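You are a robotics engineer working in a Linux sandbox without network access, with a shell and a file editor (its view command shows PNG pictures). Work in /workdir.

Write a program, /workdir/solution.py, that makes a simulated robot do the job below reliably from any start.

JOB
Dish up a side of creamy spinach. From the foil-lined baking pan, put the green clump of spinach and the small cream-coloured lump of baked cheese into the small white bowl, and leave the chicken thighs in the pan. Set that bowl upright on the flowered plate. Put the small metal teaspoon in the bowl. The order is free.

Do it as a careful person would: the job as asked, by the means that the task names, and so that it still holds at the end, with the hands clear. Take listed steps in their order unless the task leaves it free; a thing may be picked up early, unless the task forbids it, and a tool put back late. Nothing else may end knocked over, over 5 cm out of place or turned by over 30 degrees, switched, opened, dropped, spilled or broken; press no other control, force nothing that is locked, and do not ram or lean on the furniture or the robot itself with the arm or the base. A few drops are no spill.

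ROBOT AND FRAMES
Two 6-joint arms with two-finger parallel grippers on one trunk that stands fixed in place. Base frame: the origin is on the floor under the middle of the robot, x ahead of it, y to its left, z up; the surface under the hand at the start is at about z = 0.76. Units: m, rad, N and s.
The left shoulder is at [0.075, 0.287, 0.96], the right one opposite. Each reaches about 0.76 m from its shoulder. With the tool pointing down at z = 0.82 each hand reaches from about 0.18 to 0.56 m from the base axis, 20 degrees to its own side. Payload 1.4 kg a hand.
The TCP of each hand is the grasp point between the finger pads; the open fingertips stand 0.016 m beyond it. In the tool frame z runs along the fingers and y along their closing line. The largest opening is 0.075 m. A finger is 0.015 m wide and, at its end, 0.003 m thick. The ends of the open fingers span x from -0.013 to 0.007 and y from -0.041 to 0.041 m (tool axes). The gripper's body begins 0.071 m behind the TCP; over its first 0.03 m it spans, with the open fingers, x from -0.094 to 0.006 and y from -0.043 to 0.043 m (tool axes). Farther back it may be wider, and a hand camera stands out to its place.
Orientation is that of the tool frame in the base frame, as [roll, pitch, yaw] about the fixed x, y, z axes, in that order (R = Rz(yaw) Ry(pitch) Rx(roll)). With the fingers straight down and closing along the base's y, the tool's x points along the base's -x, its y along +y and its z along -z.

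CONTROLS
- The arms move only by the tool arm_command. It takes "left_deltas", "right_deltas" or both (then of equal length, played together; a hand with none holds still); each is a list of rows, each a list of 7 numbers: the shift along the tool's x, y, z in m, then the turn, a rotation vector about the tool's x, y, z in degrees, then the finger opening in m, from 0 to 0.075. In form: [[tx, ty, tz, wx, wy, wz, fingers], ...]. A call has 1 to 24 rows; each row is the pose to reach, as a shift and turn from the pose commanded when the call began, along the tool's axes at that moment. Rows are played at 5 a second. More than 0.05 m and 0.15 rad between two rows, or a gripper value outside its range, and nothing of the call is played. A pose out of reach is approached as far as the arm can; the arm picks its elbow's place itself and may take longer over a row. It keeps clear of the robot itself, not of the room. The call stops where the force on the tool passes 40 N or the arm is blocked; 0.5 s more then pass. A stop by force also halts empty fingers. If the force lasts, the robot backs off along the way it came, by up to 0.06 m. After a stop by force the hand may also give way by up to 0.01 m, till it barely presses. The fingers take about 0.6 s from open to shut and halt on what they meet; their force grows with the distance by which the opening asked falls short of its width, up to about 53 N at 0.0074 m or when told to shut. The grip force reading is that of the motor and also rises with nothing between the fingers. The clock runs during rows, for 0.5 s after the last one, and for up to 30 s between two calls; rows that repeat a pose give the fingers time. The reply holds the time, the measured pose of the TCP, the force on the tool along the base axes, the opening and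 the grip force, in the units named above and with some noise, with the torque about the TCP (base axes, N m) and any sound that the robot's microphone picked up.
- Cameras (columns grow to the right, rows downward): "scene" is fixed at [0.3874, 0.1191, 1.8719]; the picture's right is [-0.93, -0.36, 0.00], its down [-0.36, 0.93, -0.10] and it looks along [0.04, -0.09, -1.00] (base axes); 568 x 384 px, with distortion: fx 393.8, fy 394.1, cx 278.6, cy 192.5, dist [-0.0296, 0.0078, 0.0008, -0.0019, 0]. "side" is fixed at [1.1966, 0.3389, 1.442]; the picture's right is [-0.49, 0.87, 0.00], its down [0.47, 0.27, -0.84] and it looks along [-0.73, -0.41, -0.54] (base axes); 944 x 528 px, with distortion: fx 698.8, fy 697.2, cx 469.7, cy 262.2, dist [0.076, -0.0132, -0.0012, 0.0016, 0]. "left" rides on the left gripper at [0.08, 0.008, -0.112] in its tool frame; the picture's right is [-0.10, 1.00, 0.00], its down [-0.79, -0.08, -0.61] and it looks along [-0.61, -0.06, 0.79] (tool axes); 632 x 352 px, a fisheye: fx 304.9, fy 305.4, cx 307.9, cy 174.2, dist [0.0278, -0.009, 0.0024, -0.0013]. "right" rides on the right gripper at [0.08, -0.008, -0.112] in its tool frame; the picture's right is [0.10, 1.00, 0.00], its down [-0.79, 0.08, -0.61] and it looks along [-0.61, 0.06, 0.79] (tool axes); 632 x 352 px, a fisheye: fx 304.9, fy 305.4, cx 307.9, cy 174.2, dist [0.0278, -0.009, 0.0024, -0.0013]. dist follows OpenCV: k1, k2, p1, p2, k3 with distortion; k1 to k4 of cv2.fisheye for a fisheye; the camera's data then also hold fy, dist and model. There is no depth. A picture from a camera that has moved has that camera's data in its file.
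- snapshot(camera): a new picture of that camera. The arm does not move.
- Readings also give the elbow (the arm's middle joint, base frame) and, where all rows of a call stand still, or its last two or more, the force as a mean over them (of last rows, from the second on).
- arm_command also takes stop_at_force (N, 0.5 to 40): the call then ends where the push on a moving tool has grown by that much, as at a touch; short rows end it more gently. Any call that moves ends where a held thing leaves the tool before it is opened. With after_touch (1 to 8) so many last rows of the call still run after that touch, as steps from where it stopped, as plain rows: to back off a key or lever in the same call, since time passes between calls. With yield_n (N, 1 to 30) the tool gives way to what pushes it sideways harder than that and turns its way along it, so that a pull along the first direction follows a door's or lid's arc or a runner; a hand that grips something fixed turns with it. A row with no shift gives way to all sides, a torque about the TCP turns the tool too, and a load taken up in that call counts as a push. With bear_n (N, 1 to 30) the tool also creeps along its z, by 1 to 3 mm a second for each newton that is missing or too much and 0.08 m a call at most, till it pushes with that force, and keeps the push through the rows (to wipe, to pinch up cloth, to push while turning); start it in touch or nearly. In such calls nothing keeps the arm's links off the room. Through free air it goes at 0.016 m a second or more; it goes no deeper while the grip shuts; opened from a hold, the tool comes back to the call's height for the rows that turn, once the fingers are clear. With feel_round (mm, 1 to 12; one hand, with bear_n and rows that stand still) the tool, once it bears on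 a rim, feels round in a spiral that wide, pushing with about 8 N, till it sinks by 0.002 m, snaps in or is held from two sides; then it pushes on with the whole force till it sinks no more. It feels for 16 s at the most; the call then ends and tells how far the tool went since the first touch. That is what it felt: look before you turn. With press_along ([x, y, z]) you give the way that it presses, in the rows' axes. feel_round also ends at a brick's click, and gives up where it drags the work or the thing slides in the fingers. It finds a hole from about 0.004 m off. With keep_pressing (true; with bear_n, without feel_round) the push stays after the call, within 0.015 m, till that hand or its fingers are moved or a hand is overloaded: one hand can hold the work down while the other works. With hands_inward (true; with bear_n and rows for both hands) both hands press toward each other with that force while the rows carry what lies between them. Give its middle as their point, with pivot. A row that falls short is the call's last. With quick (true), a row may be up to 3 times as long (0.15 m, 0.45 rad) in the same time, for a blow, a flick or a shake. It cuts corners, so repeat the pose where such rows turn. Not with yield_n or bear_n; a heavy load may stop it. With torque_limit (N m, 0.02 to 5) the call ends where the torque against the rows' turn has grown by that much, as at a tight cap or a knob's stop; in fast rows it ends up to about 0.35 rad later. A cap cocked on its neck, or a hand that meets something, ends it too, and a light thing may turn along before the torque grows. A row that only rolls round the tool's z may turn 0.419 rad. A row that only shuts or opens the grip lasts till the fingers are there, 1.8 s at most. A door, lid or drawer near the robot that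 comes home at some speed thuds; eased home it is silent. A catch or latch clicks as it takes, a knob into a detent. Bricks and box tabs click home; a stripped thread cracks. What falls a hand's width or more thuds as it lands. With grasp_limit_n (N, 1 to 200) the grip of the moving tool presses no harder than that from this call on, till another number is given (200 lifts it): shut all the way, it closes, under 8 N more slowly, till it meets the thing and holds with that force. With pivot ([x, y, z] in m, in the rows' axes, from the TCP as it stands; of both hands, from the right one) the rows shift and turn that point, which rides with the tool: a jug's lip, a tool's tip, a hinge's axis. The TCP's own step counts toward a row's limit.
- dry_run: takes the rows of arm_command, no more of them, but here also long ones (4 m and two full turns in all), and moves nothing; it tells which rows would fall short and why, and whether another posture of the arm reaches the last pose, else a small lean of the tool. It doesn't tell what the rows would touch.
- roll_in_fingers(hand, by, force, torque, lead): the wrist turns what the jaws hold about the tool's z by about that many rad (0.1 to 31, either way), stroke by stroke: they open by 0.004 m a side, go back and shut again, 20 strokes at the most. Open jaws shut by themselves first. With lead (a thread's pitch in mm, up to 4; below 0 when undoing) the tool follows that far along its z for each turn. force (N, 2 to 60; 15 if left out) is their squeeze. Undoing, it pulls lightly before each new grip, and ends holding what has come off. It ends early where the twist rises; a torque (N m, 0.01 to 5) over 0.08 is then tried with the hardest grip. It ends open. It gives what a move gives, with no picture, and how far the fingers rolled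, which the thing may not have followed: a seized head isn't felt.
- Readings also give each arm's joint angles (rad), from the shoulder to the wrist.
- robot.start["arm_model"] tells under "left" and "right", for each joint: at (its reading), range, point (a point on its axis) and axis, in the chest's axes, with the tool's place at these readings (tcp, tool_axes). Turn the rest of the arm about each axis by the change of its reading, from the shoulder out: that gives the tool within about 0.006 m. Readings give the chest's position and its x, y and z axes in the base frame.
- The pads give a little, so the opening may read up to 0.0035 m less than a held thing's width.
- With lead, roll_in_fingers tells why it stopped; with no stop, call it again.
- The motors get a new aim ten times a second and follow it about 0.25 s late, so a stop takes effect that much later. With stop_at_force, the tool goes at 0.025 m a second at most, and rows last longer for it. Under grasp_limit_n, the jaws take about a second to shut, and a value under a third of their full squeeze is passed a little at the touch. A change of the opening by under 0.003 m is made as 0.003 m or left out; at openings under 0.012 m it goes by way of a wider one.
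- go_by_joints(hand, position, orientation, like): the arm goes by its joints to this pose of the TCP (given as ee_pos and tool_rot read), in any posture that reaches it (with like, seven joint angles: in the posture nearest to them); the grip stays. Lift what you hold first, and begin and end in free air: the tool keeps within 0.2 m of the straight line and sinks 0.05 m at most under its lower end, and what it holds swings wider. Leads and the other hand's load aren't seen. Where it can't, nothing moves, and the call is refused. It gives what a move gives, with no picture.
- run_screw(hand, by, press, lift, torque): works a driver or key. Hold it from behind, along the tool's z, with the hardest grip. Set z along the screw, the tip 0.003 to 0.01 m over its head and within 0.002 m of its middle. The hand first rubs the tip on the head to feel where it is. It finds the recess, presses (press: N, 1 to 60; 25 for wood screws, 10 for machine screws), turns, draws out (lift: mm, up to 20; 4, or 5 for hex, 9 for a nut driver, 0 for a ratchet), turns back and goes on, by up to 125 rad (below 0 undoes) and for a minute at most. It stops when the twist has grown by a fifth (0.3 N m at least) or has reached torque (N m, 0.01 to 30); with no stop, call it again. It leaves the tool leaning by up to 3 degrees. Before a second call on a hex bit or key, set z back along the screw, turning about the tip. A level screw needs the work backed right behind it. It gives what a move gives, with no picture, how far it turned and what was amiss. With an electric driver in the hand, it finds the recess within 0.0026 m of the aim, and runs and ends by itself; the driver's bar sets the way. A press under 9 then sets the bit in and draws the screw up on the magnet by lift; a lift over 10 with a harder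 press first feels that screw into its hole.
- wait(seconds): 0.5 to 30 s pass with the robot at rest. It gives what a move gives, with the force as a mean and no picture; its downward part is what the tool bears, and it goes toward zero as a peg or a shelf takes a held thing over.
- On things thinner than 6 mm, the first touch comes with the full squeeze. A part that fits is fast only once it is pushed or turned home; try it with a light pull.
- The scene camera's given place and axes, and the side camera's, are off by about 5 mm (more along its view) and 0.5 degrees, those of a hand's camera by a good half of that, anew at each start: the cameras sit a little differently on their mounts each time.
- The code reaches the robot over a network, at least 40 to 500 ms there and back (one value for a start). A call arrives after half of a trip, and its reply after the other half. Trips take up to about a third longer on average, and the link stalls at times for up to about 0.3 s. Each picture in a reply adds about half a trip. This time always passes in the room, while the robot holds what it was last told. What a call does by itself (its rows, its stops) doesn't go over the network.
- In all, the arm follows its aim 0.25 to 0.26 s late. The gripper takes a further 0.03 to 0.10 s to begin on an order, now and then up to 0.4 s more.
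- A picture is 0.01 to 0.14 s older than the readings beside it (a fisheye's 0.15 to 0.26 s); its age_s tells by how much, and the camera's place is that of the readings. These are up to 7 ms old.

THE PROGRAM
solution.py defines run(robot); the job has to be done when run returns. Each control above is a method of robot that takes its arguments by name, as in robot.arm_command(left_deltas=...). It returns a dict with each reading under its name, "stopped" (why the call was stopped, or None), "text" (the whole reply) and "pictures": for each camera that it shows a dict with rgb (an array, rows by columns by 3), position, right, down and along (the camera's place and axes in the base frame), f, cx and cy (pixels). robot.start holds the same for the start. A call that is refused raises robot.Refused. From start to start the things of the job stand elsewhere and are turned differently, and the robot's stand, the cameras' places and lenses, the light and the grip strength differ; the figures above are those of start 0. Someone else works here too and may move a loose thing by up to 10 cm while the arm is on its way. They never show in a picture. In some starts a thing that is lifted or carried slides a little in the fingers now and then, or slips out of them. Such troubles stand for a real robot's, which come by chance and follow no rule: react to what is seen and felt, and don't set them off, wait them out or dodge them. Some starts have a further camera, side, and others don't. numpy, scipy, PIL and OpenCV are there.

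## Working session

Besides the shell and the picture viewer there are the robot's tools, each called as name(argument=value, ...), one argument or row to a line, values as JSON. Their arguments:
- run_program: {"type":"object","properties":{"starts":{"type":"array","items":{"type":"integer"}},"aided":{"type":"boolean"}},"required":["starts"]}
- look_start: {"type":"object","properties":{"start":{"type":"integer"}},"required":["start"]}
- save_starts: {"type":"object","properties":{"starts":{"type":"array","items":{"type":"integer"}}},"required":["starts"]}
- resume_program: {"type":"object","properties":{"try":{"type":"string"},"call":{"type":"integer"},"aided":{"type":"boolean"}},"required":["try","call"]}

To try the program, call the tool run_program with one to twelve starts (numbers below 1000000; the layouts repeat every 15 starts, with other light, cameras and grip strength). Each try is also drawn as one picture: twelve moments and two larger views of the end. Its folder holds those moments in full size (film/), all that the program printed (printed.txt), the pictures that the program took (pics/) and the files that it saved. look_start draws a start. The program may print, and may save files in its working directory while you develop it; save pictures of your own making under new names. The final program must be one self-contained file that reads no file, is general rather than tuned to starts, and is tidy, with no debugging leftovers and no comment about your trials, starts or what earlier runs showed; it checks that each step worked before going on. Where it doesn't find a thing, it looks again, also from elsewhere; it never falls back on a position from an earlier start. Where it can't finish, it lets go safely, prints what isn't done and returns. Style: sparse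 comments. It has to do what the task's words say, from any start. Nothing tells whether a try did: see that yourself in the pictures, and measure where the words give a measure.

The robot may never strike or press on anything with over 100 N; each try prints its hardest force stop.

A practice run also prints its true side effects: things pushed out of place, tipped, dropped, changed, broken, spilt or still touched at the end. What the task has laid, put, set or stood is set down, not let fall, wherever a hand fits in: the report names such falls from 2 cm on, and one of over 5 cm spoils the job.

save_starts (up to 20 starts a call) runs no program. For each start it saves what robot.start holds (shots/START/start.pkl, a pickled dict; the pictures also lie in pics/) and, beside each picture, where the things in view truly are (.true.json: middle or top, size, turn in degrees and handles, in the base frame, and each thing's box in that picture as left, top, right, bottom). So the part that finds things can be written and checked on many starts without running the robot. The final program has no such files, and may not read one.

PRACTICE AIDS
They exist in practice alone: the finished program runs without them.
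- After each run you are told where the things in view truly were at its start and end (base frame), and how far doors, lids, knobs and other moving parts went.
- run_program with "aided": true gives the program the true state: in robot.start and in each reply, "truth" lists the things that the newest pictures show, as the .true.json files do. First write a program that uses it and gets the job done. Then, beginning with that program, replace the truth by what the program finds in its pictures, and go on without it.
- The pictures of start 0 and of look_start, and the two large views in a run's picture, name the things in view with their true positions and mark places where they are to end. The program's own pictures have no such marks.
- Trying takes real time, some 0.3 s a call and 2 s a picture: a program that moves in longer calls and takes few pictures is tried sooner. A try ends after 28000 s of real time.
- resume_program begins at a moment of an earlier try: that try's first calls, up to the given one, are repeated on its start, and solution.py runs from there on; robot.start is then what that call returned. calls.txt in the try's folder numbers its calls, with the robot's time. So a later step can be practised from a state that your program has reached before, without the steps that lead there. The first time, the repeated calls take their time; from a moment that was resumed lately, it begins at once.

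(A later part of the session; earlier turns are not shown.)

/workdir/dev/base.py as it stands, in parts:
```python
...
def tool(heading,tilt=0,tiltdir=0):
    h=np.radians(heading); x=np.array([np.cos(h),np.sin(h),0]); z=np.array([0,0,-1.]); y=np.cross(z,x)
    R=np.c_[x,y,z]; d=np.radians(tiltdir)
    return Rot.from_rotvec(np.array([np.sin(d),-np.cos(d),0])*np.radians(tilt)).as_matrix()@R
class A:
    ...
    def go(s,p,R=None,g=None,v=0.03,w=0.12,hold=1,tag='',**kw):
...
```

```bash
cd /workdir; ls runs runs/002_start0 ; ls runs/002_start0/pics | head -12; ls runs/002_start0/pics | wc -l; grep -v "^\[{'name" runs/002_start0/printed.txt | cut -c1-260 | head -120
```

```text
runs:
002_start0

runs/002_start0:
calls.txt
film
film.png
log.pkl
pics
printed.txt
solution.py
000_left.json
000_left.png
000_right.json
000_right.png
000_scene.json
000_scene.png
000_side.json
000_side.png
044_left.json
044_left.png
10
/workdir/runs/002_start0 dict_keys(['stopped', 'text', 'clock', 'left_ee_pos', 'left_tool_rot', 'left_force', 'left_torque', 'left_grip_width', 'left_grasp_force', 'left_joint angles', 'left_elbow', 'right_ee_pos', 'right_tool_rot', 'right_force', 'right_torqu
 left t 2.3 cmd [0.4  0.22 1.  ] err mm [-2.8 -0.1  2. ] deg [ 0.2 -0.1 -0.1] F [-4.4, 0.6, -2.8] w 0.0751 0.1 None []
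clock: 2.3
left_ee_pos: [0.3972, 0.2199, 1.002]
left_tool_rot: [3.094, 0.075, 2.614]
left_force: [-4.4, 0.6, -2.8]
left_torque: [0.03, -0.01, 0.03]
left_grip_width: 0.0751
left_grasp_force: 0.1
left_joint angles: [0.278, 0.386, 0.0, 1.265, 1.407, 1.597, -0.25]
left_elbow: [0.1749, 0.2671, 1.2051]
right_ee_pos: [0.2566, -0.0943, 1.0197]
right_tool_rot: [-3.14, 0.005, -3.138]
right_force: [-0.1, 0.0, 0.2]
right_torque: [-0.04, -0.01, -0.02]
right_grip_width: 0.0751
right_grasp_force: 0.1
right_joint angles: [0.709, 0.178, 0.0, 1.471, 1.489, 1.574, 0.707]
right_elbow: [0.1108, -0.2561, 1.22]
left joints allow a turn about the tool's z of: [1.745, -2.443]
chest position: [-0.0001, -0.0, 0.96]
chest axes: [[1.0, 0.0, 0.0], [0.0, 1.0, 0.0], [0.0, 0.0, 1.0]]
dict_keys(['stopped', 'text', 'clock', 'left_ee_pos', 'left_tool_rot', 'left_force', 'left_torque', 'left_grip_width', 'left_grasp_force', 'left_joint angles', 'left_elbow', 'right_ee_pos', 'right_tool_rot', 'right_force', 'right_torque', 'right_grip_width', '
 left t 4.8 cmd [0.54 0.25 0.9 ] err mm [-1.5 -0.7  4.2] deg [ 0.1 -0.1  0.1] F [-6.6, 0.7, -1.5] w 0.0751 0.1 None []
 left t 6.1 cmd [0.54 0.25 0.86] err mm [ 1.8 -1.4  7.7] deg [ 0.  -0.7  0.1] F [-1.1, 0.6, 1.1] w 0.0751 0.1 None []
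 left t 7.4 cmd [0.54 0.25 0.83] err mm [ 2.  -0.7  7.8] deg [-0.  -0.7  0.1] F [-0.2, -0.4, 1.7] w 0.0751 0.0 None []
 left t 8.7 cmd [0.5  0.25 0.86] err mm [ 1.7  2.2 -1.9] deg [ 0.1  0.4 -0.1] F [5.1, -0.4, -0.2] w 0.0751 0.1 None []
 left t 10.0 cmd [0.5  0.2  0.86] err mm [-0.2 -0.2  3.1] deg [-0.5 -0.5 -0.4] F [-4.9, 1.7, -0.1] w 0.0751 0.1 None []
 left t 11.3 cmd [0.5  0.2  0.83] err mm [ 2.3 -1.2  7.3] deg [-0.6 -0.5 -0.3] F [-0.1, -0.4, 1.9] w 0.0751 0.0 None []
 left t 12.4 cmd [0.503 0.2   0.83 ] err mm [-1.3 -0.5  3.3] deg [-0.3 -0.  -0.3] F [-4.9, 1.6, -0.7] w 0.0751 0.1 None []
 left t 13.5 cmd [0.506 0.2   0.83 ] err mm [ 0.1 -1.6  3.6] deg [-0.5 -0.5 -0.3] F [-4.0, 1.1, 0.2] w 0.0751 0.0 None []
 left t 14.6 cmd [0.509 0.2   0.83 ] err mm [-0.5 -1.5  3.5] deg [-0.5 -0.4 -0.1] F [-4.0, 2.0, -0.4] w 0.0751 0.0 None []
 left t 15.7 cmd [0.506 0.2   0.83 ] err mm [ 1.7 -1.7  2.4] deg [-0.5 -0.3 -0.3] F [1.2, -0.4, 0.6] w 0.0751 0.1 None []
 left t 16.9 cmd [0.503 0.2   0.83 ] err mm [-0.5 -0.7 -2. ] deg [-0.2  0.4 -0.3] F [4.0, -1.5, -0.3] w 0.0751 0.0 None []
 left t 17.9 cmd [0.5  0.2  0.83] err mm [-2.   0.2 -6.3] deg [-0.1  1.1 -0.2] F [2.9, -0.7, 0.4] w 0.0751 0.1 None []
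 left t 19.1 cmd [0.5   0.203 0.83 ] err mm [-2.3 -1.  -5.9] deg [-0.   0.9 -0.2] F [4.9, -1.8, -0.5] w 0.0751 0.1 None []
 left t 20.2 cmd [0.5   0.206 0.83 ] err mm [-2.3 -2.4 -6.2] deg [-0.   0.9 -0.2] F [4.1, -2.8, -1.1] w 0.0751 0.1 None []
 left t 21.3 cmd [0.5   0.209 0.83 ] err mm [-2.8 -1.7 -5.8] deg [0.1 1.  0. ] F [3.9, -2.3, -0.7] w 0.0751 0.1 None []
 left t 22.4 cmd [0.5   0.206 0.83 ] err mm [-2.8  0.4 -5.9] deg [ 0.1  1.  -0.1] F [1.8, -0.2, -1.5] w 0.0751 0.0 None []
 left t 23.5 cmd [0.5   0.203 0.83 ] err mm [-2.6  2.  -5.7] deg [-0.   0.9 -0.2] F [-1.0, 0.6, -0.1] w 0.0751 0.1 None []
 left t 24.6 cmd [0.5  0.2  0.83] err mm [-0.9  1.8 -2.9] deg [-0.2  0.5 -0.2] F [-1.7, 1.9, -1.2] w 0.0751 0.0 None []
 left t 25.7 cmd [0.5   0.2   0.833] err mm [-2.   1.7 -6. ] deg [-0.1  0.8 -0.2] F [-1.0, 2.0, -1.7] w 0.0751 0.0 None []
 left t 26.8 cmd [0.5   0.2   0.836] err mm [-2.3  1.3 -7. ] deg [-0.   0.9 -0.2] F [1.1, 0.0, -2.2] w 0.0751 0.0 None []
 left t 27.9 cmd [0.5   0.2   0.839] err mm [-3.7  1.8 -8.7] deg [ 0.   1.2 -0.1] F [0.1, 0.8, -2.5] w 0.0751 0.0 None []
 left t 29.0 cmd [0.5   0.2   0.836] err mm [-3.7  1.7 -5.7] deg [ 0.   1.2 -0.1] F [0.8, -0.4, -1.4] w 0.0751 0.1 None []
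 left t 30.1 cmd [0.5   0.2   0.833] err mm [-2.1  1.  -2.8] deg [-0.1  0.8 -0.3] F [1.3, 0.3, -1.9] w 0.0751 0.0 None []
 left t 31.8 cmd [0.5   0.2   0.833] err mm [-2.   1.  -2.4] deg [ 0.2  0.7 -0.3] F [0.2, 0.4, 0.1] w 0.05 0.0 None []
 left t 33.6 cmd [0.5   0.2   0.833] err mm [-2.   1.2 -2.5] deg [0.1 0.8 0.1] F [-0.9, -0.2, -0.4] w 0.035 0.0 None []
 left t 35.3 cmd [0.5   0.2   0.833] err mm [-1.9  1.4 -2.4] deg [0.1 0.8 0.1] F [-0.2, 0.9, -0.2] w 0.0201 0.0 None []
 left t 37.0 cmd [0.5   0.2   0.833] err mm [-1.9  1.5 -2.4] deg [0.1 0.7 0.1] F [0.5, 0.2, 0.1] w 0.0 40.5 None []
 left t 38.9 cmd [0.5   0.2   0.833] err mm [-1.9  1.2 -2.3] deg [0.1 0.7 0.1] F [0.9, -0.8, -0.7] w 0.0751 0.0 None []
 left t 40.6 cmd [0.5  0.22 0.95] err mm [-1.8 -1.4 -8.1] deg [0.5 1.  0. ] F [-4.2, 1.1, -2.4] w 0.0751 0.0 None []
 left t 43.9 cmd [0.5  0.22 0.95] err mm [ 0.3 -0.8 -0.5] deg [ 0.2 -0.1 -0.3] F [4.9, -0.5, 0.1] w 0.0751 0.1 None []
 left t 45.4 cmd [0.5  0.22 0.87] err mm [ 2.4 -1.5  2.9] deg [ 0.1 -0.5 -0.2] F [4.0, -1.3, 1.2] w 0.0751 0.1 None []
 left t 48.5 cmd [0.5  0.22 0.95] err mm [ 1.8 -0.2 -3.7] deg [ 0.2  0.3 -0.4] F [5.1, -1.4, -0.1] w 0.0751 0.1 None []
 left t 50.0 cmd [0.5  0.22 0.87] err mm [ 3.3 -0.9  6.3] deg [ 0.1 -0.8 -0.3] F [1.1, 0.5, 2.3] w 0.0751 0.0 None []
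taken dict_keys(['stopped', 'text', 'taken', 'truth', 'pictures'])
clock: 52.0
left_ee_pos: [0.5032, 0.2192, 0.8761]
left_tool_rot: [-2.965, 0.065, -1.92]
left_force: [0.1, -0.3, 1.2]
left_mean force: [0.08, -0.12, 1.69]
left_torque: [0.02, 0.02, 0.03]
left_grip_width: 0.0751
left_grasp_force: 0.1
left_joint angles: [0.093, 0.609, 0.0, 1.449, 0.897, 1.588, 1.306]
left_elbow: [0.2301, 0.2839, 1.1769]
right_ee_pos: [0.2567, -0.0943, 1.0197]
right_tool_rot: [-3.14, 0.005, -3.138]
right_force: [-0.6, -0.1, -0.5]
right_mean force: [-0.09, -0.06, -0.26]
right_torque: [0.01, 0.0, 0.03]
right_grip_width: 0.0751
right_grasp_force: 0.1
right_joint angles: [0.709, 0.178, 0.0, 1.471, 1.489, 1.574, 0.707]
right_elbow: [0.1108, -0.2561, 1.22]
chest position: [-0.0001, -0.0, 0.96]
chest axes: [[1.0, 0.0, 0.0], [0.0, 1.0, 0.0], [0.0, 0.0, 1.0]] dict_keys(['stopped', 'text', 'clock', 'left_ee_pos', 'left_tool_rot', 'left_force', 'left_mean force', 'left_torque', 'left_grip_width', 'left_grasp_force', 'left_joint angles', 'left_elbow', 'ri
{'stopped': None, 'text': "left hand would fall short: row 1 (row 1: the arm would meet the robot's body; short by 0.006 m and 0.0 rad; no clear posture reaches the last pose from here; it does with the tool turned by [-0.105, 0.244, -0.017] rad about the base
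```

```bash
cd /workdir; cat >> dev/base.py <<'E'
    def snap(s,tag='',cam=None):
        r=s.r.snapshot(camera=cam or s.h)
        s.log.append(dict(h=s.h,tag=tag,snap=r,rep=s.last,cam=cam or s.h))
        return r
E
cat > dev/p2.py <<'E'
def run(robot):
    log=[]
    L=A(robot,'left',log);Rr=A(robot,'right',log)
    T={t['name']:t for t in robot.start['truth']}
    c=np.array(T['spinach clump']['centre']); c[2]=0
    ch=np.array(T['lump of baked cheese with spinach']['centre']); ch[2]=0
    b=np.array(T['small bowl']['centre']); b[2]=0
    sp=np.array(T['teaspoon']['centre']); sp[2]=0
    pl=np.array(T['flowered plate']['centre']); pl[2]=0
    L.go([0.40,0.22,1.0],tool(150,5,0));L.snap()
    for hd in (95,180,-100):
        L.go(c+[-0.04,0,0.95],tool(hd,15,0),g=0.075,hold=2);L.snap()
        for d in ([-0.02,0,0.90],[-0.02,-0.05,0.87],[-0.06,0,0.87],[0,0,0.86],[0,0,0.825]):
            L.go(c+d,hold=2);L.snap()
        if hd==95:
            L.snap(cam='scene')
            if 'side' in robot.start['pictures']: L.snap(cam='side')
            for g in (0.05,0.035,0.02,0.0): L.go(L.p,g=g,hold=3);L.snap('g')
        L.go(ch+[0,0,0.83],g=0.05,hold=2);L.snap()
        L.go(c+[-0.04,0,0.95])
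    L.go([0.3,0.3,1.0],tool(180),g=0.075)
    Rr.go(b+[-0.03,-0.03,0.98],tool(180,10,0),hold=2);Rr.snap()
    Rr.go(b+[-0.03,0,0.92],tool(180,10,0),hold=2);Rr.snap()
    Rr.go(b+[-0.075,0,0.92],tool(110,20,0),hold=2);Rr.snap()
    Rr.go(b+[-0.075,0,0.87],tool(110,20,0),hold=2);Rr.snap()
    Rr.snap(cam='scene');Rr.snap(cam='left')
    if 'side' in robot.start['pictures']: Rr.snap(cam='side')
    Rr.go(b+[-0.075,0,0.97],tool(110,20,0),hold=2);Rr.snap()
    Rr.go(pl+[-0.09,0,0.93],tool(110,35,10),hold=2);Rr.snap()
    Rr.snap(cam='scene')
    if 'side' in robot.start['pictures']: Rr.snap(cam='side')
    Rr.go(sp+[0,0.03,0.97],tool(180,0,0),hold=2);Rr.snap()
    Rr.go(sp+[0,0.03,0.90],tool(180,0,0),hold=2);Rr.snap()
    pickle.dump(dict(start=robot.start,log=log),open('log.pkl','wb'))
E
cat dev/base.py dev/p2.py > solution.py
```

```text
(no output)
```

run_program(
  starts=[0,8,3],
  aided=true,
)

```text
start 0: the program ran to its end; ended at 89 s after 79 calls; force stops 0; side effects: none; picture: runs/003_start0/film.png
truly, at the start (base frame, m): lump of baked cheese with spinach middle [0.491, 0.197, 0.769]; small bowl middle [0.39, -0.05, 0.794], turned 90.0 degrees; spinach clump middle [0.556, 0.259, 0.772]; flowered plate middle [0.683, -0.128, 0.771], turned 10.0 degrees; teaspoon middle [0.41, -0.205, 0.767], turned 129.0 degrees; salt shaker middle [0.32, -0.35, 0.804], turned 90.0 degrees; pepper mill middle [0.41, -0.345, 0.85], turned 90.0 degrees; baked chicken thigh middle [0.5, 0.295, 0.776]; baked chicken thigh middle [0.582, 0.171, 0.776]; foil-lined baking pan middle [0.598, 0.201, 0.788], turned -10.0 degrees
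truly, at the end (base frame, m): lump of baked cheese with spinach middle [0.491, 0.197, 0.769]; small bowl middle [0.39, -0.05, 0.794], turned 90.0 degrees; spinach clump middle [0.556, 0.259, 0.772]; flowered plate middle [0.683, -0.128, 0.771], turned 10.0 degrees; teaspoon middle [0.41, -0.205, 0.767], turned 129.0 degrees; pepper mill middle [0.41, -0.345, 0.85], turned 90.0 degrees; salt shaker middle [0.32, -0.35, 0.804], turned 90.0 degrees; tumbler middle [0.54, -0.37, 0.806], turned 90.0 degrees; lid middle [0.36, 0.51, 0.821], turned 94.0 degrees; baked chicken thigh middle [0.5, 0.295, 0.776]; food box middle [0.36, 0.51, 0.791], turned 94.0 degrees; tumbler middle [0.655, -0.36, 0.806], turned 90.0 degrees; baked chicken thigh middle [0.582, 0.171, 0.776]; foil-lined baking pan middle [0.598, 0.201, 0.788], turned -10.0 degrees; dinner plate middle [0.43, -0.55, 0.779], turned 90.0 degrees; dinner plate middle [0.43, -0.55, 0.772], turned 90.0 degrees
2] F [-6.3, 0.2, -1.6] w 0.0748 0.1 None []
 left t 41.4 cmd [0.556 0.259 0.825] err mm [ 3.4 -0.5  8.7] deg [ 0.4 -0.7  0.2] F [0.3, -0.3, 1.5] w 0.0748 0.1 None []
 left t 43.5 cmd [0.491 0.197 0.83 ] err mm [ 0.  -0.2 -4.8] deg [-0.1  0.9 -0.3] F [4.9, -1.3, -0.1] w 0.0496 0.1 None []
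 left t 45.7 cmd [0.516 0.259 0.95 ] err mm [-0.1 -0.2  5.7] deg [ 0.3 -0.8  0.2] F [-6.0, 0.3, -1.8] w 0.0496 0.0 None []
 left t 49.2 cmd [0.516 0.259 0.95 ] err mm [ 0.2 -0.8 -4.8] deg [ 0.1  0.8 -0.2] F [6.3, 0.3, 0.8] w 0.0748 0.1 None []
 left t 51.0 cmd [0.536 0.259 0.9  ] err mm [ 1.7 -0.4  6.5] deg [ 0.2 -0.6 -0.2] F [-1.5, -0.9, 1.5] w 0.0748 0.1 None []
 left t 52.9 cmd [0.536 0.209 0.87 ] err mm [ 2.2 -1.   7.4] deg [-0.4 -0.7 -0.2] F [-0.7, 0.2, 1.9] w 0.0748 0.0 None []
 left t 54.9 cmd [0.496 0.259 0.87 ] err mm [ 1.   1.  -3.5] deg [0.2 0.6 0.3] F [4.6, -0.7, -0.9] w 0.0748 0.1 None []
 left t 57.0 cmd [0.556 0.259 0.86 ] err mm [-0.2  1.6  3.4] deg [ 0.3 -0.6  0.3] F [-5.6, -0.6, -0.1] w 0.0748 0.0 None []
 left t 58.8 cmd [0.556 0.259 0.825] err mm [3.4 1.1 7.3] deg [ 0.3 -0.8  0.2] F [0.2, -0.2, 2.1] w 0.0748 0.1 None []
 left t 60.8 cmd [0.491 0.197 0.83 ] err mm [-0.3  0.2 -4. ] deg [-0.2  0.7 -0.4] F [3.8, -0.5, -0.6] w 0.0496 0.1 None []
 left t 63.0 cmd [0.516 0.259 0.95 ] err mm [-0.3  0.  -4.3] deg [0.3 0.5 0.1] F [-5.4, -0.5, -3.5] w 0.0496 0.1 None []
 left t 66.3 cmd [0.3 0.3 1. ] err mm [ 2.9 -0.2 -0.6] deg [-0.2 -0.2  0.4] F [0.7, 1.4, 0.2] w 0.0748 0.1 None []
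 right t 68.3 cmd [ 0.36 -0.08  0.98] err mm [-4.5  0.3 -0.5] deg [ 0.1  0.4 -0.2] F [-3.3, -2.6, -1.9] w 0.0751 0.0 None []
 right t 70.3 cmd [ 0.36 -0.05  0.92] err mm [1.2 0.2 4.8] deg [ 0.6 -0.3  0.1] F [0.6, -0.5, 2.4] w 0.0751 0.2 None []
 right t 73.9 cmd [ 0.315 -0.05   0.92 ] err mm [ 0.1  0.6 -2. ] deg [-0.2  0.9  0.3] F [3.1, 1.5, 0.4] w 0.0751 0.0 None []
 right t 75.8 cmd [ 0.315 -0.05   0.87 ] err mm [1.  1.7 4.8] deg [ 0.7 -0.   0.2] F [-0.7, 0.6, 1.2] w 0.0751 0.0 None []
 right t 79.0 cmd [ 0.315 -0.05   0.97 ] err mm [ 0.6 -1.1 -6.3] deg [-0.3  0.9  0.2] F [-0.2, 0.2, -1.9] w 0.0751 0.0 None []
 right t 82.4 cmd [ 0.593 -0.128  0.93 ] err mm [-4.1 -1.5  1.7] deg [-0.3 -0.  -0.3] F [-5.7, -1.0, -0.9] w 0.0751 0.1 None []
 right t 86.9 cmd [ 0.41  -0.175  0.97 ] err mm [-0.2 -1.2 -7.7] deg [-0.1  1.4 -0.6] F [-0.4, 0.3, -2.1] w 0.0751 0.0 None []
 right t 88.9 cmd [ 0.41  -0.175  0.9  ] err mm [ 0.9 -0.8  0.6] deg [ 0.3  0.1 -0.6] F [1.9, 0.3, 1.0] w 0.0751 0.0 None []

start 8: the program ran to its end; ended at 76 s after 79 calls; force stops 0; side effects: none; picture: runs/003_start8/film.png
truly, at the start (base frame, m): lump of baked cheese with spinach middle [0.541, 0.247, 0.769]; small bowl middle [0.44, -0.014, 0.794], turned -97.0 degrees; spinach clump middle [0.606, 0.309, 0.772]; flowered plate middle [0.669, -0.053, 0.771], turned 90.0 degrees; teaspoon middle [0.38, -0.192, 0.767], turned -43.0 degrees; salt shaker middle [0.37, -0.3, 0.804], turned 90.0 degrees; pepper mill middle [0.46, -0.295, 0.85], turned 90.0 degrees
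truly, at the end (base frame, m): lump of baked cheese with spinach middle [0.541, 0.247, 0.769]; small bowl middle [0.44, -0.014, 0.794], turned -97.0 degrees; spinach clump middle [0.606, 0.309, 0.772]; flowered plate middle [0.669, -0.053, 0.771], turned 90.0 degrees; teaspoon middle [0.38, -0.192, 0.767], turned -43.0 degrees; pepper mill middle [0.46, -0.295, 0.85], turned 90.0 degrees; salt shaker middle [0.37, -0.3, 0.804], turned 90.0 degrees; lid middle [0.41, 0.56, 0.821], turned 94.0 degrees; tumbler middle [0.59, -0.32, 0.806], turned 90.0 degrees; food box middle [0.41, 0.56, 0.791], turned 94.0 degrees; baked chicken thigh middle [0.55, 0.345, 0.776]; tumbler middle [0.705, -0.31, 0.806], turned 90.0 degrees; dinner plate middle [0.48, -0.5, 0.779], turned 90.0 degrees; dinner plate middle [0.48, -0.5, 0.772], turned 90.0 degrees; baked chicken thigh middle [0.632, 0.221, 0.776]; foil-lined baking pan middle [0.648, 0.251, 0.788], turned -10.0 degrees
t t 34.6 cmd [0.606 0.309 0.825] err mm [-13.5  -0.4 -15.5] deg [  4.8   1.7 -19. ] F [15.4, -0.6, -1.1] w 0.0749 0.0 None []
 left t 36.4 cmd [0.541 0.247 0.83 ] err mm [-21.9  24.2  -8. ] deg [  4.8   0.2 -19.3] F [8.2, -0.7, -0.7] w 0.0499 0.0 None []
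 left t 38.4 cmd [0.566 0.309 0.95 ] err mm [-5.3  0.2  5.3] deg [  5.4  -1.2 -18.8] F [-11.5, -0.2, -2.6] w 0.0499 0.0 None []
 left t 41.8 cmd [0.566 0.309 0.95 ] err mm [-6.7  1.7 -1.7] deg [  5.4   0.2 -19.4] F [7.4, 0.3, 2.6] w 0.0749 0.0 None []
 left t 43.3 cmd [0.586 0.309 0.9  ] err mm [-7.6  0.7  7.3] deg [  5.4  -0.7 -19.1] F [-2.0, 0.0, 1.5] w 0.0749 0.0 None []
 left t 44.8 cmd [0.586 0.259 0.87 ] err mm [-23.4   4.8  -8.8] deg [  4.9   0.5 -19.3] F [6.2, 0.6, 0.2] w 0.0749 0.1 None []
 left t 46.5 cmd [0.546 0.309 0.87 ] err mm [-5.6 14.4 -4.6] deg [  5.2   0.7 -18.6] F [5.5, 1.2, 0.1] w 0.0749 0.1 None []
 left t 48.2 cmd [0.606 0.309 0.86 ] err mm [-7.2 -2.9  4.4] deg [  5.1  -0.8 -19.1] F [-9.3, -1.0, -0.8] w 0.0749 0.2 None []
 left t 49.7 cmd [0.606 0.309 0.825] err mm [-5.4 -0.6  8.8] deg [  5.1  -0.9 -19. ] F [-1.8, -1.3, 1.0] w 0.0749 0.0 None []
 left t 51.5 cmd [0.541 0.247 0.83 ] err mm [-26.2  23.8 -10.3] deg [  4.9   0.5 -19.2] F [4.9, 1.4, -0.2] w 0.0499 0.0 None []
 left t 53.4 cmd [0.566 0.309 0.95 ] err mm [-7.  1.  4.] deg [  5.7  -0.8 -18.7] F [-11.8, -2.7, -4.7] w 0.0499 0.1 None []
 left t 56.6 cmd [0.3 0.3 1. ] err mm [ 5.7 82.8  1. ] deg [  5.   -0.2 -18.6] F [5.0, 0.4, 0.7] w 0.0749 0.1 None []
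 right t 58.9 cmd [ 0.41  -0.044  0.98 ] err mm [-1.3  1.   0.4] deg [ 0.3  0.1 -0.1] F [-7.7, -4.8, -4.6] w 0.075 0.0 None []
 right t 60.6 cmd [ 0.41  -0.014  0.92 ] err mm [-0.4 -1.   7. ] deg [ 0.5 -0.1  0.1] F [1.4, 0.4, 0.8] w 0.075 0.0 None []
 right t 63.9 cmd [ 0.365 -0.014  0.92 ] err mm [-0.1 -0.1 -3.2] deg [-0.2  0.9  0.3] F [3.5, 2.2, 0.1] w 0.075 0.0 None []
 right t 65.4 cmd [ 0.365 -0.014  0.87 ] err mm [2.6 1.2 4.1] deg [ 0.7 -0.1  0.1] F [0.2, 0.1, 1.7] w 0.075 0.0 None []
 right t 67.7 cmd [ 0.365 -0.014  0.97 ] err mm [ 0.3 -0.3 -8.2] deg [-0.3  1.   0.3] F [-0.2, 0.2, -2.4] w 0.075 0.1 None []
 right t 70.5 cmd [ 0.579 -0.053  0.93 ] err mm [-1.7 -0.6  2.4] deg [-0.1 -0.2 -0. ] F [-0.2, 0.2, 1.0] w 0.075 0.1 None []
 right t 74.2 cmd [ 0.38  -0.162  0.97 ] err mm [ 2.2  1.  -2.5] deg [ 0.1 -0.  -0.3] F [3.8, 0.5, 0.8] w 0.075 0.0 None []
 right t 76.0 cmd [ 0.38  -0.162  0.9  ] err mm [2.2 1.9 6. ] deg [ 0.4 -0.7 -0.2] F [0.8, -0.4, 1.4] w 0.075 0.0 None []

start 3: the program ran to its end; ended at 90 s after 79 calls; force stops 0; side effects: none; picture: runs/003_start3/film.png
truly, at the start (base frame, m): lump of baked cheese with spinach middle [0.491, 0.197, 0.769]; small bowl middle [0.466, -0.053, 0.794], turned -177.0 degrees; spinach clump middle [0.556, 0.259, 0.772]; flowered plate middle [0.717, -0.129, 0.771], turned 7.0 degrees; teaspoon middle [0.464, -0.209, 0.767], turned 128.0 degrees; salt shaker middle [0.32, -0.35, 0.804], turned 90.0 degrees; pepper mill middle [0.41, -0.345, 0.85], turned 90.0 degrees; baked chicken thigh middle [0.5, 0.295, 0.776]; baked chicken thigh middle [0.582, 0.171, 0.776]; foil-lined baking pan middle [0.598, 0.201, 0.788], turned -10.0 degrees; tumbler middle [0.54, -0.37, 0.806],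 turned 90.0 degrees
truly, at the end (base frame, m): lump of baked cheese with spinach middle [0.491, 0.197, 0.769]; small bowl middle [0.466, -0.053, 0.794], turned -177.0 degrees; spinach clump middle [0.556, 0.259, 0.772]; flowered plate middle [0.717, -0.129, 0.771], turned 7.0 degrees; teaspoon middle [0.464, -0.209, 0.767], turned 128.0 degrees; pepper mill middle [0.41, -0.345, 0.85], turned 90.0 degrees; tumbler middle [0.54, -0.37, 0.806], turned 90.0 degrees; salt shaker middle [0.32, -0.35, 0.804], turned 90.0 degrees; tumbler middle [0.655, -0.36, 0.806], turned 90.0 degrees; lid middle [0.36, 0.51, 0.821], turned 94.0 degrees; baked chicken thigh middle [0.5, 0.295, 0.776]; food box middle [0.36, 0.51, 0.791], turned 94.0 degrees; baked chicken thigh middle [0.582, 0.171, 0.776]; foil-lined baking pan middle [0.598, 0.201, 0.788], turned -10.0 degrees; dinner plate middle [0.43, -0.55, 0.779], turned 90.0 degrees; dinner plate middle [0.43, -0.55, 0.772], turned 90.0 degrees
2, 0.5, -1.3] w 0.0749 0.1 None []
 left t 42.0 cmd [0.556 0.259 0.825] err mm [2.5 0.1 7.8] deg [ 0.1 -0.8  0.1] F [0.4, 1.1, 2.0] w 0.0749 0.0 None []
 left t 44.0 cmd [0.491 0.197 0.83 ] err mm [-1.  -0.4 -4.8] deg [-0.   0.7 -0.3] F [3.6, -0.3, -1.0] w 0.0499 0.0 None []
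 left t 46.2 cmd [0.516 0.259 0.95 ] err mm [-0.9 -1.   0.8] deg [ 0.3 -0.6  0.1] F [-6.7, 0.5, -2.4] w 0.0499 0.1 None []
 left t 49.7 cmd [0.516 0.259 0.95 ] err mm [ 0.6 -0.7 -4. ] deg [ 0.2  0.6 -0.6] F [5.3, -0.2, 0.9] w 0.0749 0.1 None []
 left t 51.6 cmd [0.536 0.259 0.9  ] err mm [1.5 0.8 7.3] deg [ 0.3 -0.7 -0.3] F [-0.2, -0.2, 1.7] w 0.0749 0.1 None []
 left t 53.4 cmd [0.536 0.209 0.87 ] err mm [1.  0.3 7. ] deg [-0.5 -0.6 -0.6] F [1.0, -0.6, 1.5] w 0.0749 0.1 None []
 left t 55.5 cmd [0.496 0.259 0.87 ] err mm [ 1.5  1.3 -3.5] deg [0.1 0.5 0.1] F [4.5, -0.9, -0.3] w 0.0749 0.0 None []
 left t 57.5 cmd [0.556 0.259 0.86 ] err mm [-0.5  1.3  1.9] deg [ 0.1 -0.6  0. ] F [-6.5, -1.0, -0.1] w 0.0749 0.1 None []
 left t 59.3 cmd [0.556 0.259 0.825] err mm [3.4 0.5 6.6] deg [ 0.2 -0.6 -0.1] F [-0.5, 0.8, 1.9] w 0.0749 0.0 None []
 left t 61.5 cmd [0.491 0.197 0.83 ] err mm [-1.2 -0.9 -6. ] deg [-0.1  0.7 -0.3] F [4.3, -1.2, -0.8] w 0.0499 0.1 None []
 left t 63.8 cmd [0.516 0.259 0.95 ] err mm [ 2.6 -0.7 -0.8] deg [ 0.4 -0.2  0.1] F [-3.1, 0.2, -0.8] w 0.0499 0.0 None []
 left t 67.1 cmd [0.3 0.3 1. ] err mm [ 3.  -0.5 -1.4] deg [-0.3 -0.3  0.4] F [1.7, 0.6, 0.7] w 0.0749 0.2 None []
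 right t 69.6 cmd [ 0.436 -0.083  0.98 ] err mm [-1.7  1.7  1.3] deg [ 0.6 -0.4  0.1] F [-5.1, -2.1, -2.8] w 0.0749 0.0 None []
 right t 71.6 cmd [ 0.436 -0.053  0.92 ] err mm [0.5 0.  6.3] deg [ 0.7 -0.4  0.3] F [-2.0, -1.2, 0.9] w 0.0749 0.1 None []
 right t 75.3 cmd [ 0.391 -0.053  0.92 ] err mm [-0.1 -0.6 -3.4] deg [-0.1  0.8  0.1] F [3.4, 2.2, 0.8] w 0.0749 0.1 None []
 right t 77.1 cmd [ 0.391 -0.053  0.87 ] err mm [1.3 1.4 3.8] deg [ 0.6 -0.1  0.2] F [-1.0, -0.1, 2.3] w 0.0749 0.1 None []
 right t 80.2 cmd [ 0.391 -0.053  0.97 ] err mm [-2.2 -1.5 -7. ] deg [-0.   0.9  0.1] F [-0.7, -0.4, -1.8] w 0.0749 0.1 None []
 right t 83.5 cmd [ 0.627 -0.129  0.93 ] err mm [0.7 0.  5.5] deg [ 0.2 -0.5 -0.3] F [-6.7, -0.8, -0.7] w 0.0749 0.0 None []
 right t 87.6 cmd [ 0.464 -0.179  0.97 ] err mm [ 49.2  13.4 -11.8] deg [  6.5  -9.6 -11. ] F [9.3, 2.4, 1.0] w 0.0749 0.0 None []
 right t 89.6 cmd [ 0.464 -0.179  0.9  ] err mm [ 30.   11.6 -10.8] deg [  4.5  -3.8 -10.9] F [6.8, 0.8, 1.4] w 0.0749 0.0 None []
```

```bash
cd /workdir; cat > tmp/v1.py <<'E'
import pickle,cv2,numpy as np,sys
D=pickle.load(open(sys.argv[1]+'/log.pkl','rb'))
S=[e for e in D['log'] if 'snap' in e]
idx=[int(a) for a in sys.argv[2].split(',')]
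ims=[]
for i in idx:
    e=S[i]; im=e['snap']['pictures'][e['cam']]['rgb'][...,::-1].copy()
    im=cv2.resize(im,(632,352)); cv2.putText(im,str(i),(5,25),0,0.9,(0,0,255),2); ims.append(im)
while len(ims)%2: ims.append(ims[0]*0)
cv2.imwrite('tmp/v.png',np.vstack([np.hstack(ims[i:i+2]) for i in range(0,len(ims),2)]))
print(len(S),[(i,e['cam'],e['tag']) for i,e in enumerate(S) if e['cam']!='left' or e['tag']])
E
python3 tmp/v1.py runs/003_start0 1,2,5,6,10,13,19,26; python3 -c "
import pickle
D=pickle.load(open('runs/003_start0/log.pkl','rb'))
S=[e for e in D['log'] if 'snap' in e]
print(S[5]['snap']['truth'][:2]); print({k:v for k,v in S[5]['snap']['pictures']['left'].items() if k!='rgb'}); print(S[5]['snap']['text'],S[5]['snap']['taken'])
for e in S[:12]: print(e['snap']['pictures'][e['cam']]['position'],e['rep']['left_ee_pos'])
"
```

```text
41 [(7, 'scene', ''), (8, 'side', ''), (9, 'left', 'g'), (10, 'left', 'g'), (11, 'left', 'g'), (12, 'left', 'g'), (28, 'right', ''), (29, 'right', ''), (30, 'right', ''), (31, 'right', ''), (32, 'scene', ''), (34, 'side', ''), (35, 'right', ''), (36, 'right', ''), (37, 'scene', ''), (38, 'side', ''), (39, 'right', ''), (40, 'right', '')]
[{'name': 'lump of baked cheese with spinach', 'centre': [0.491, 0.197, 0.769], 'corners': [[0.472, 0.209, 0.768], [0.494, 0.168, 0.77], [0.512, 0.197, 0.768], [0.475, 0.221, 0.768]], 'top_z': 0.777}, {'name': 'small bowl', 'centre': [0.39, -0.05, 0.794], 'size': [0.15, 0.148, 0.068], 'yaw': 90.0, 'tilt': 0, 'foot_top_z': [0.76, 0.828]}]
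{'position': array([0.5265, 0.3402, 0.9699]), 'right': array([ 0.9638, -0.011 ,  0.2666]), 'down': array([-0.1707, -0.7932,  0.5845]), 'along': array([ 0.205 , -0.6089, -0.7664]), 'f': 304.9, 'cx': 307.9, 'cy': 174.2, 'fy': 305.4, 'dist': array([ 0.0278, -0.009 ,  0.0024, -0.0013]), 'model': 'fisheye', 'age_s': 0.157}
taken 
[0.3226 0.2657 1.1066] [0.3974, 0.2195, 1.0021]
[0.4863 0.3397 1.0622] [0.5159, 0.259, 0.9556]
[0.5071 0.3392 1.0123] [0.5364, 0.2586, 0.9058]
[0.507  0.2912 0.9803] [0.5338, 0.2101, 0.8739]
[0.4684 0.3393 0.9744] [0.4949, 0.26, 0.8664]
[0.5265 0.3402 0.9699] [0.5552, 0.2601, 0.8628]
[0.5296 0.3394 0.9402] [0.559, 0.2592, 0.8335]
[0.3874 0.1191 1.8719] [0.559, 0.2592, 0.8335]
[1.1966 0.3389 1.442 ] [0.559, 0.2592, 0.8335]
[0.5297 0.3392 0.9385] [0.5585, 0.2586, 0.832]
[0.5297 0.3392 0.9385] [0.5585, 0.2587, 0.832]
[0.5295 0.3396 0.9375] [0.5585, 0.2587, 0.8311]
```

View /workdir/tmp/v.png

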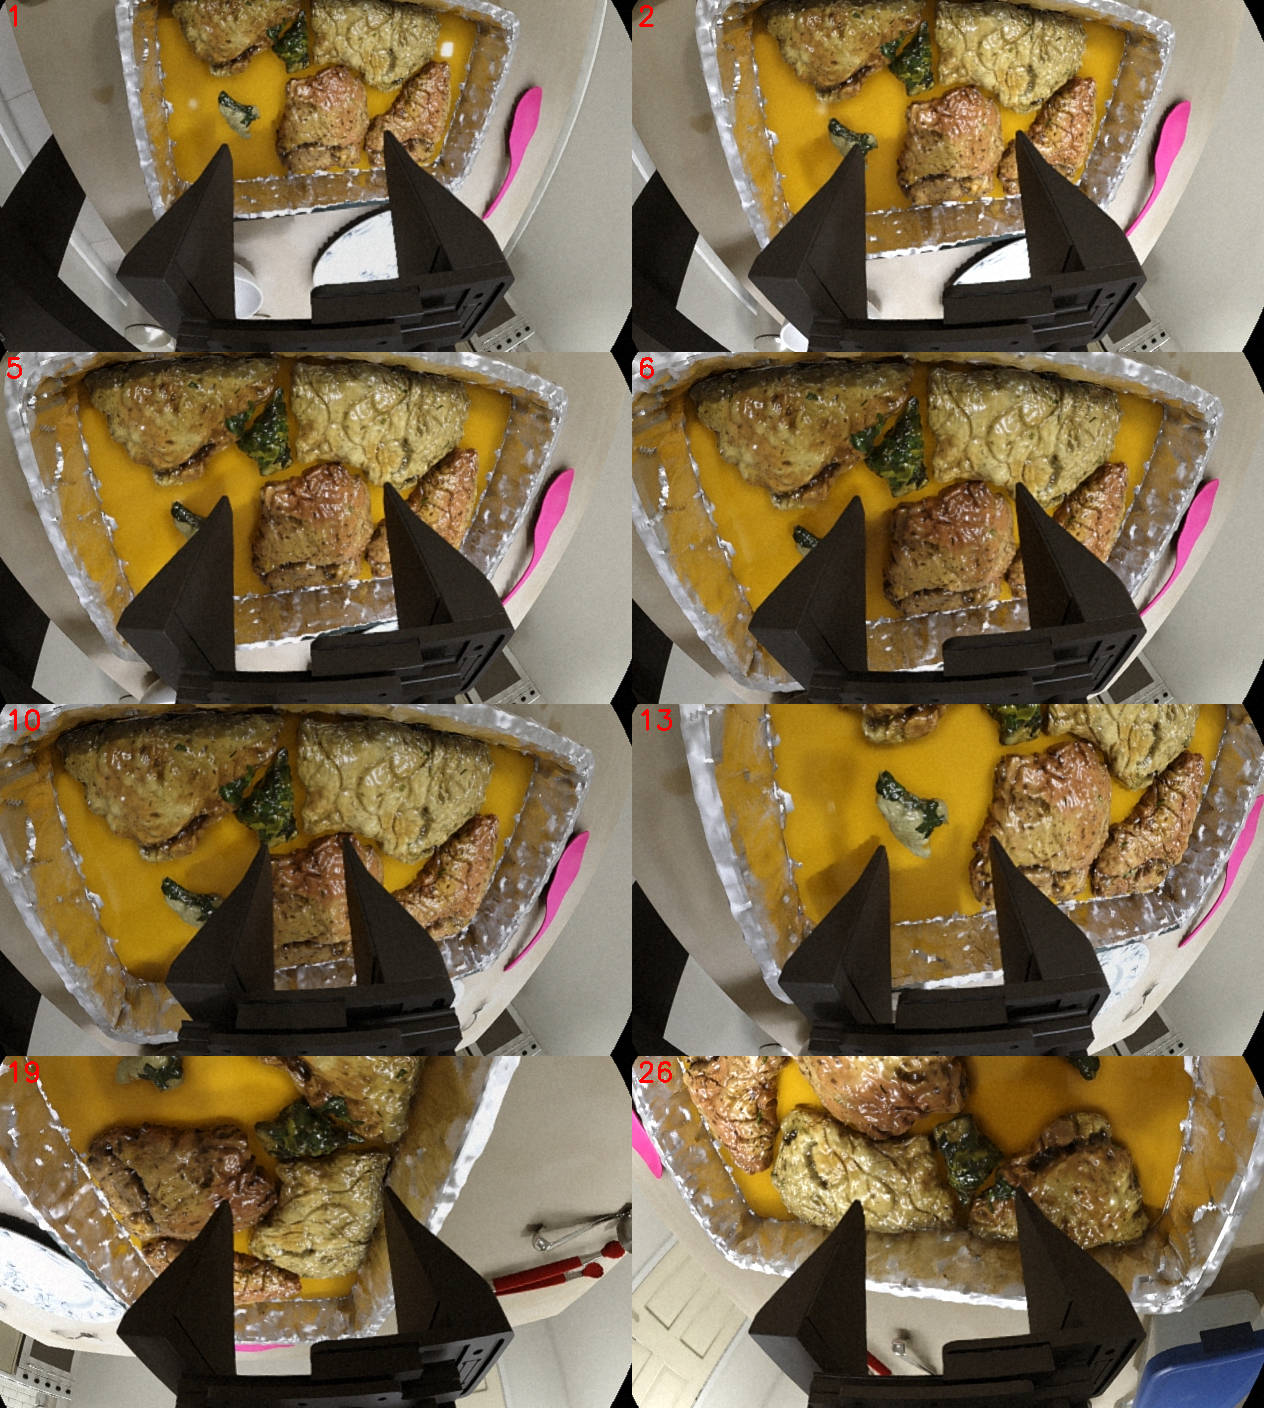

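```bash
cd /workdir; cat > tmp/cam.py <<'E'
import numpy as np, cv2, pickle
from scipy.spatial.transform import Rotation as Rot
class Cam:
    def __init__(s,p):
        s.rgb=p['rgb']; s.pos=np.array(p['position'],float)
        s.R=Rot.from_matrix(np.c_[p['right'],p['down'],p['along']]).as_matrix()
        s.f=np.array([p['f'],p.get('fy',p['f'])]); s.c=np.array([p['cx'],p['cy']]); s.k=np.array(p['dist'],float); s.fish=p['model']=='fisheye'
    def pix(s,v):
        if s.fish:
            r=np.hypot(v[...,0],v[...,1])+1e-12; t=np.arctan2(r,v[...,2]); t2=t*t; k=s.k
            d=t*(1+t2*(k[0]+t2*(k[1]+t2*(k[2]+t2*k[3]))))
            return v[...,:2]*(d/r)[...,None]*s.f+s.c
        x,y=v[...,0]/v[...,2],v[...,1]/v[...,2]; r2=x*x+y*y; k1,k2,p1,p2,k3=s.k
        g=1+r2*(k1+r2*(k2+r2*k3))
        return np.stack([x*g+2*p1*x*y+p2*(r2+2*x*x),y*g+p1*(r2+2*y*y)+2*p2*x*y],-1)*s.f+s.c
    def proj(s,P): return s.pix((np.asarray(P,float)-s.pos)@s.R)
    def rays(s,uv):
        uv=np.asarray(uv,float).reshape(-1,2); m=(uv-s.c)/s.f
        if s.fish:
            d=np.linalg.norm(m,axis=1)+1e-12; t=d.copy();k=s.k
            for _ in range(8):
                t2=t*t; t=d/(1+t2*(k[0]+t2*(k[1]+t2*(k[2]+t2*k[3]))))
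            return np.c_[m*(np.sin(t)/d)[:,None],np.cos(t)]
        K=np.array([[s.f[0],0,s.c[0]],[0,s.f[1],s.c[1]],[0,0,1]])
        v=np.c_[cv2.undistortPoints(uv[:,None],K,s.k)[:,0],np.ones(len(uv))]
        return v/np.linalg.norm(v,axis=1)[:,None]
    def plane(s,uv,z):
        d=s.rays(uv)@s.R.T; return s.pos+d*((z-s.pos[2])/d[:,2])[:,None]
    def ortho(s,c,z,half,res):
        n=int(round(2*half/res)); g=(np.arange(n)-(n-1)/2)*res
        X,Y=np.meshgrid(c[0]+g,c[1]-g)
        uv=s.proj(np.stack([X,Y,np.full_like(X,z)],-1)).astype(np.float32)
        return cv2.remap(s.rgb,uv[...,0],uv[...,1],cv2.INTER_CUBIC if res<0.001 else cv2.INTER_LINEAR)
def load(run):
    D=pickle.load(open(run+'/log.pkl','rb')); return D,[e for e in D['log'] if 'snap' in e]
E
cat > tmp/v2.py <<'E'
import sys; sys.path.insert(0,'tmp')
from cam import *
rows=[]
for run in ('runs/003_start0','runs/003_start3'):
    D,S=load(run)
    T={t['name']:t for t in D['start']['truth']}; c=np.array(T['spinach clump']['centre'])
    ims=[]
    for i in (1,2,6,19,26):
        e=S[i]; C=Cam(e['snap']['pictures'][e['cam']]); res=0.0005;half=0.08
        im=C.ortho(c,0.773,half,res)[...,::-1].copy()
        for t in e['snap']['truth']:
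            if 'corners' in t:
                P=np.array(t['corners']); uv=np.c_[(P[:,0]-c[0]+half)/res,(c[1]-P[:,1]+half)/res]
                cv2.polylines(im,[np.int32(uv)],True,(255,0,255) if 'spin' in t['name'] else (255,255,0),1)
        ims.append(im)
    rows.append(np.hstack(ims))
cv2.imwrite('tmp/v.png',np.vstack(rows))
E
python3 tmp/v2.py
```

```text
(no output)
```

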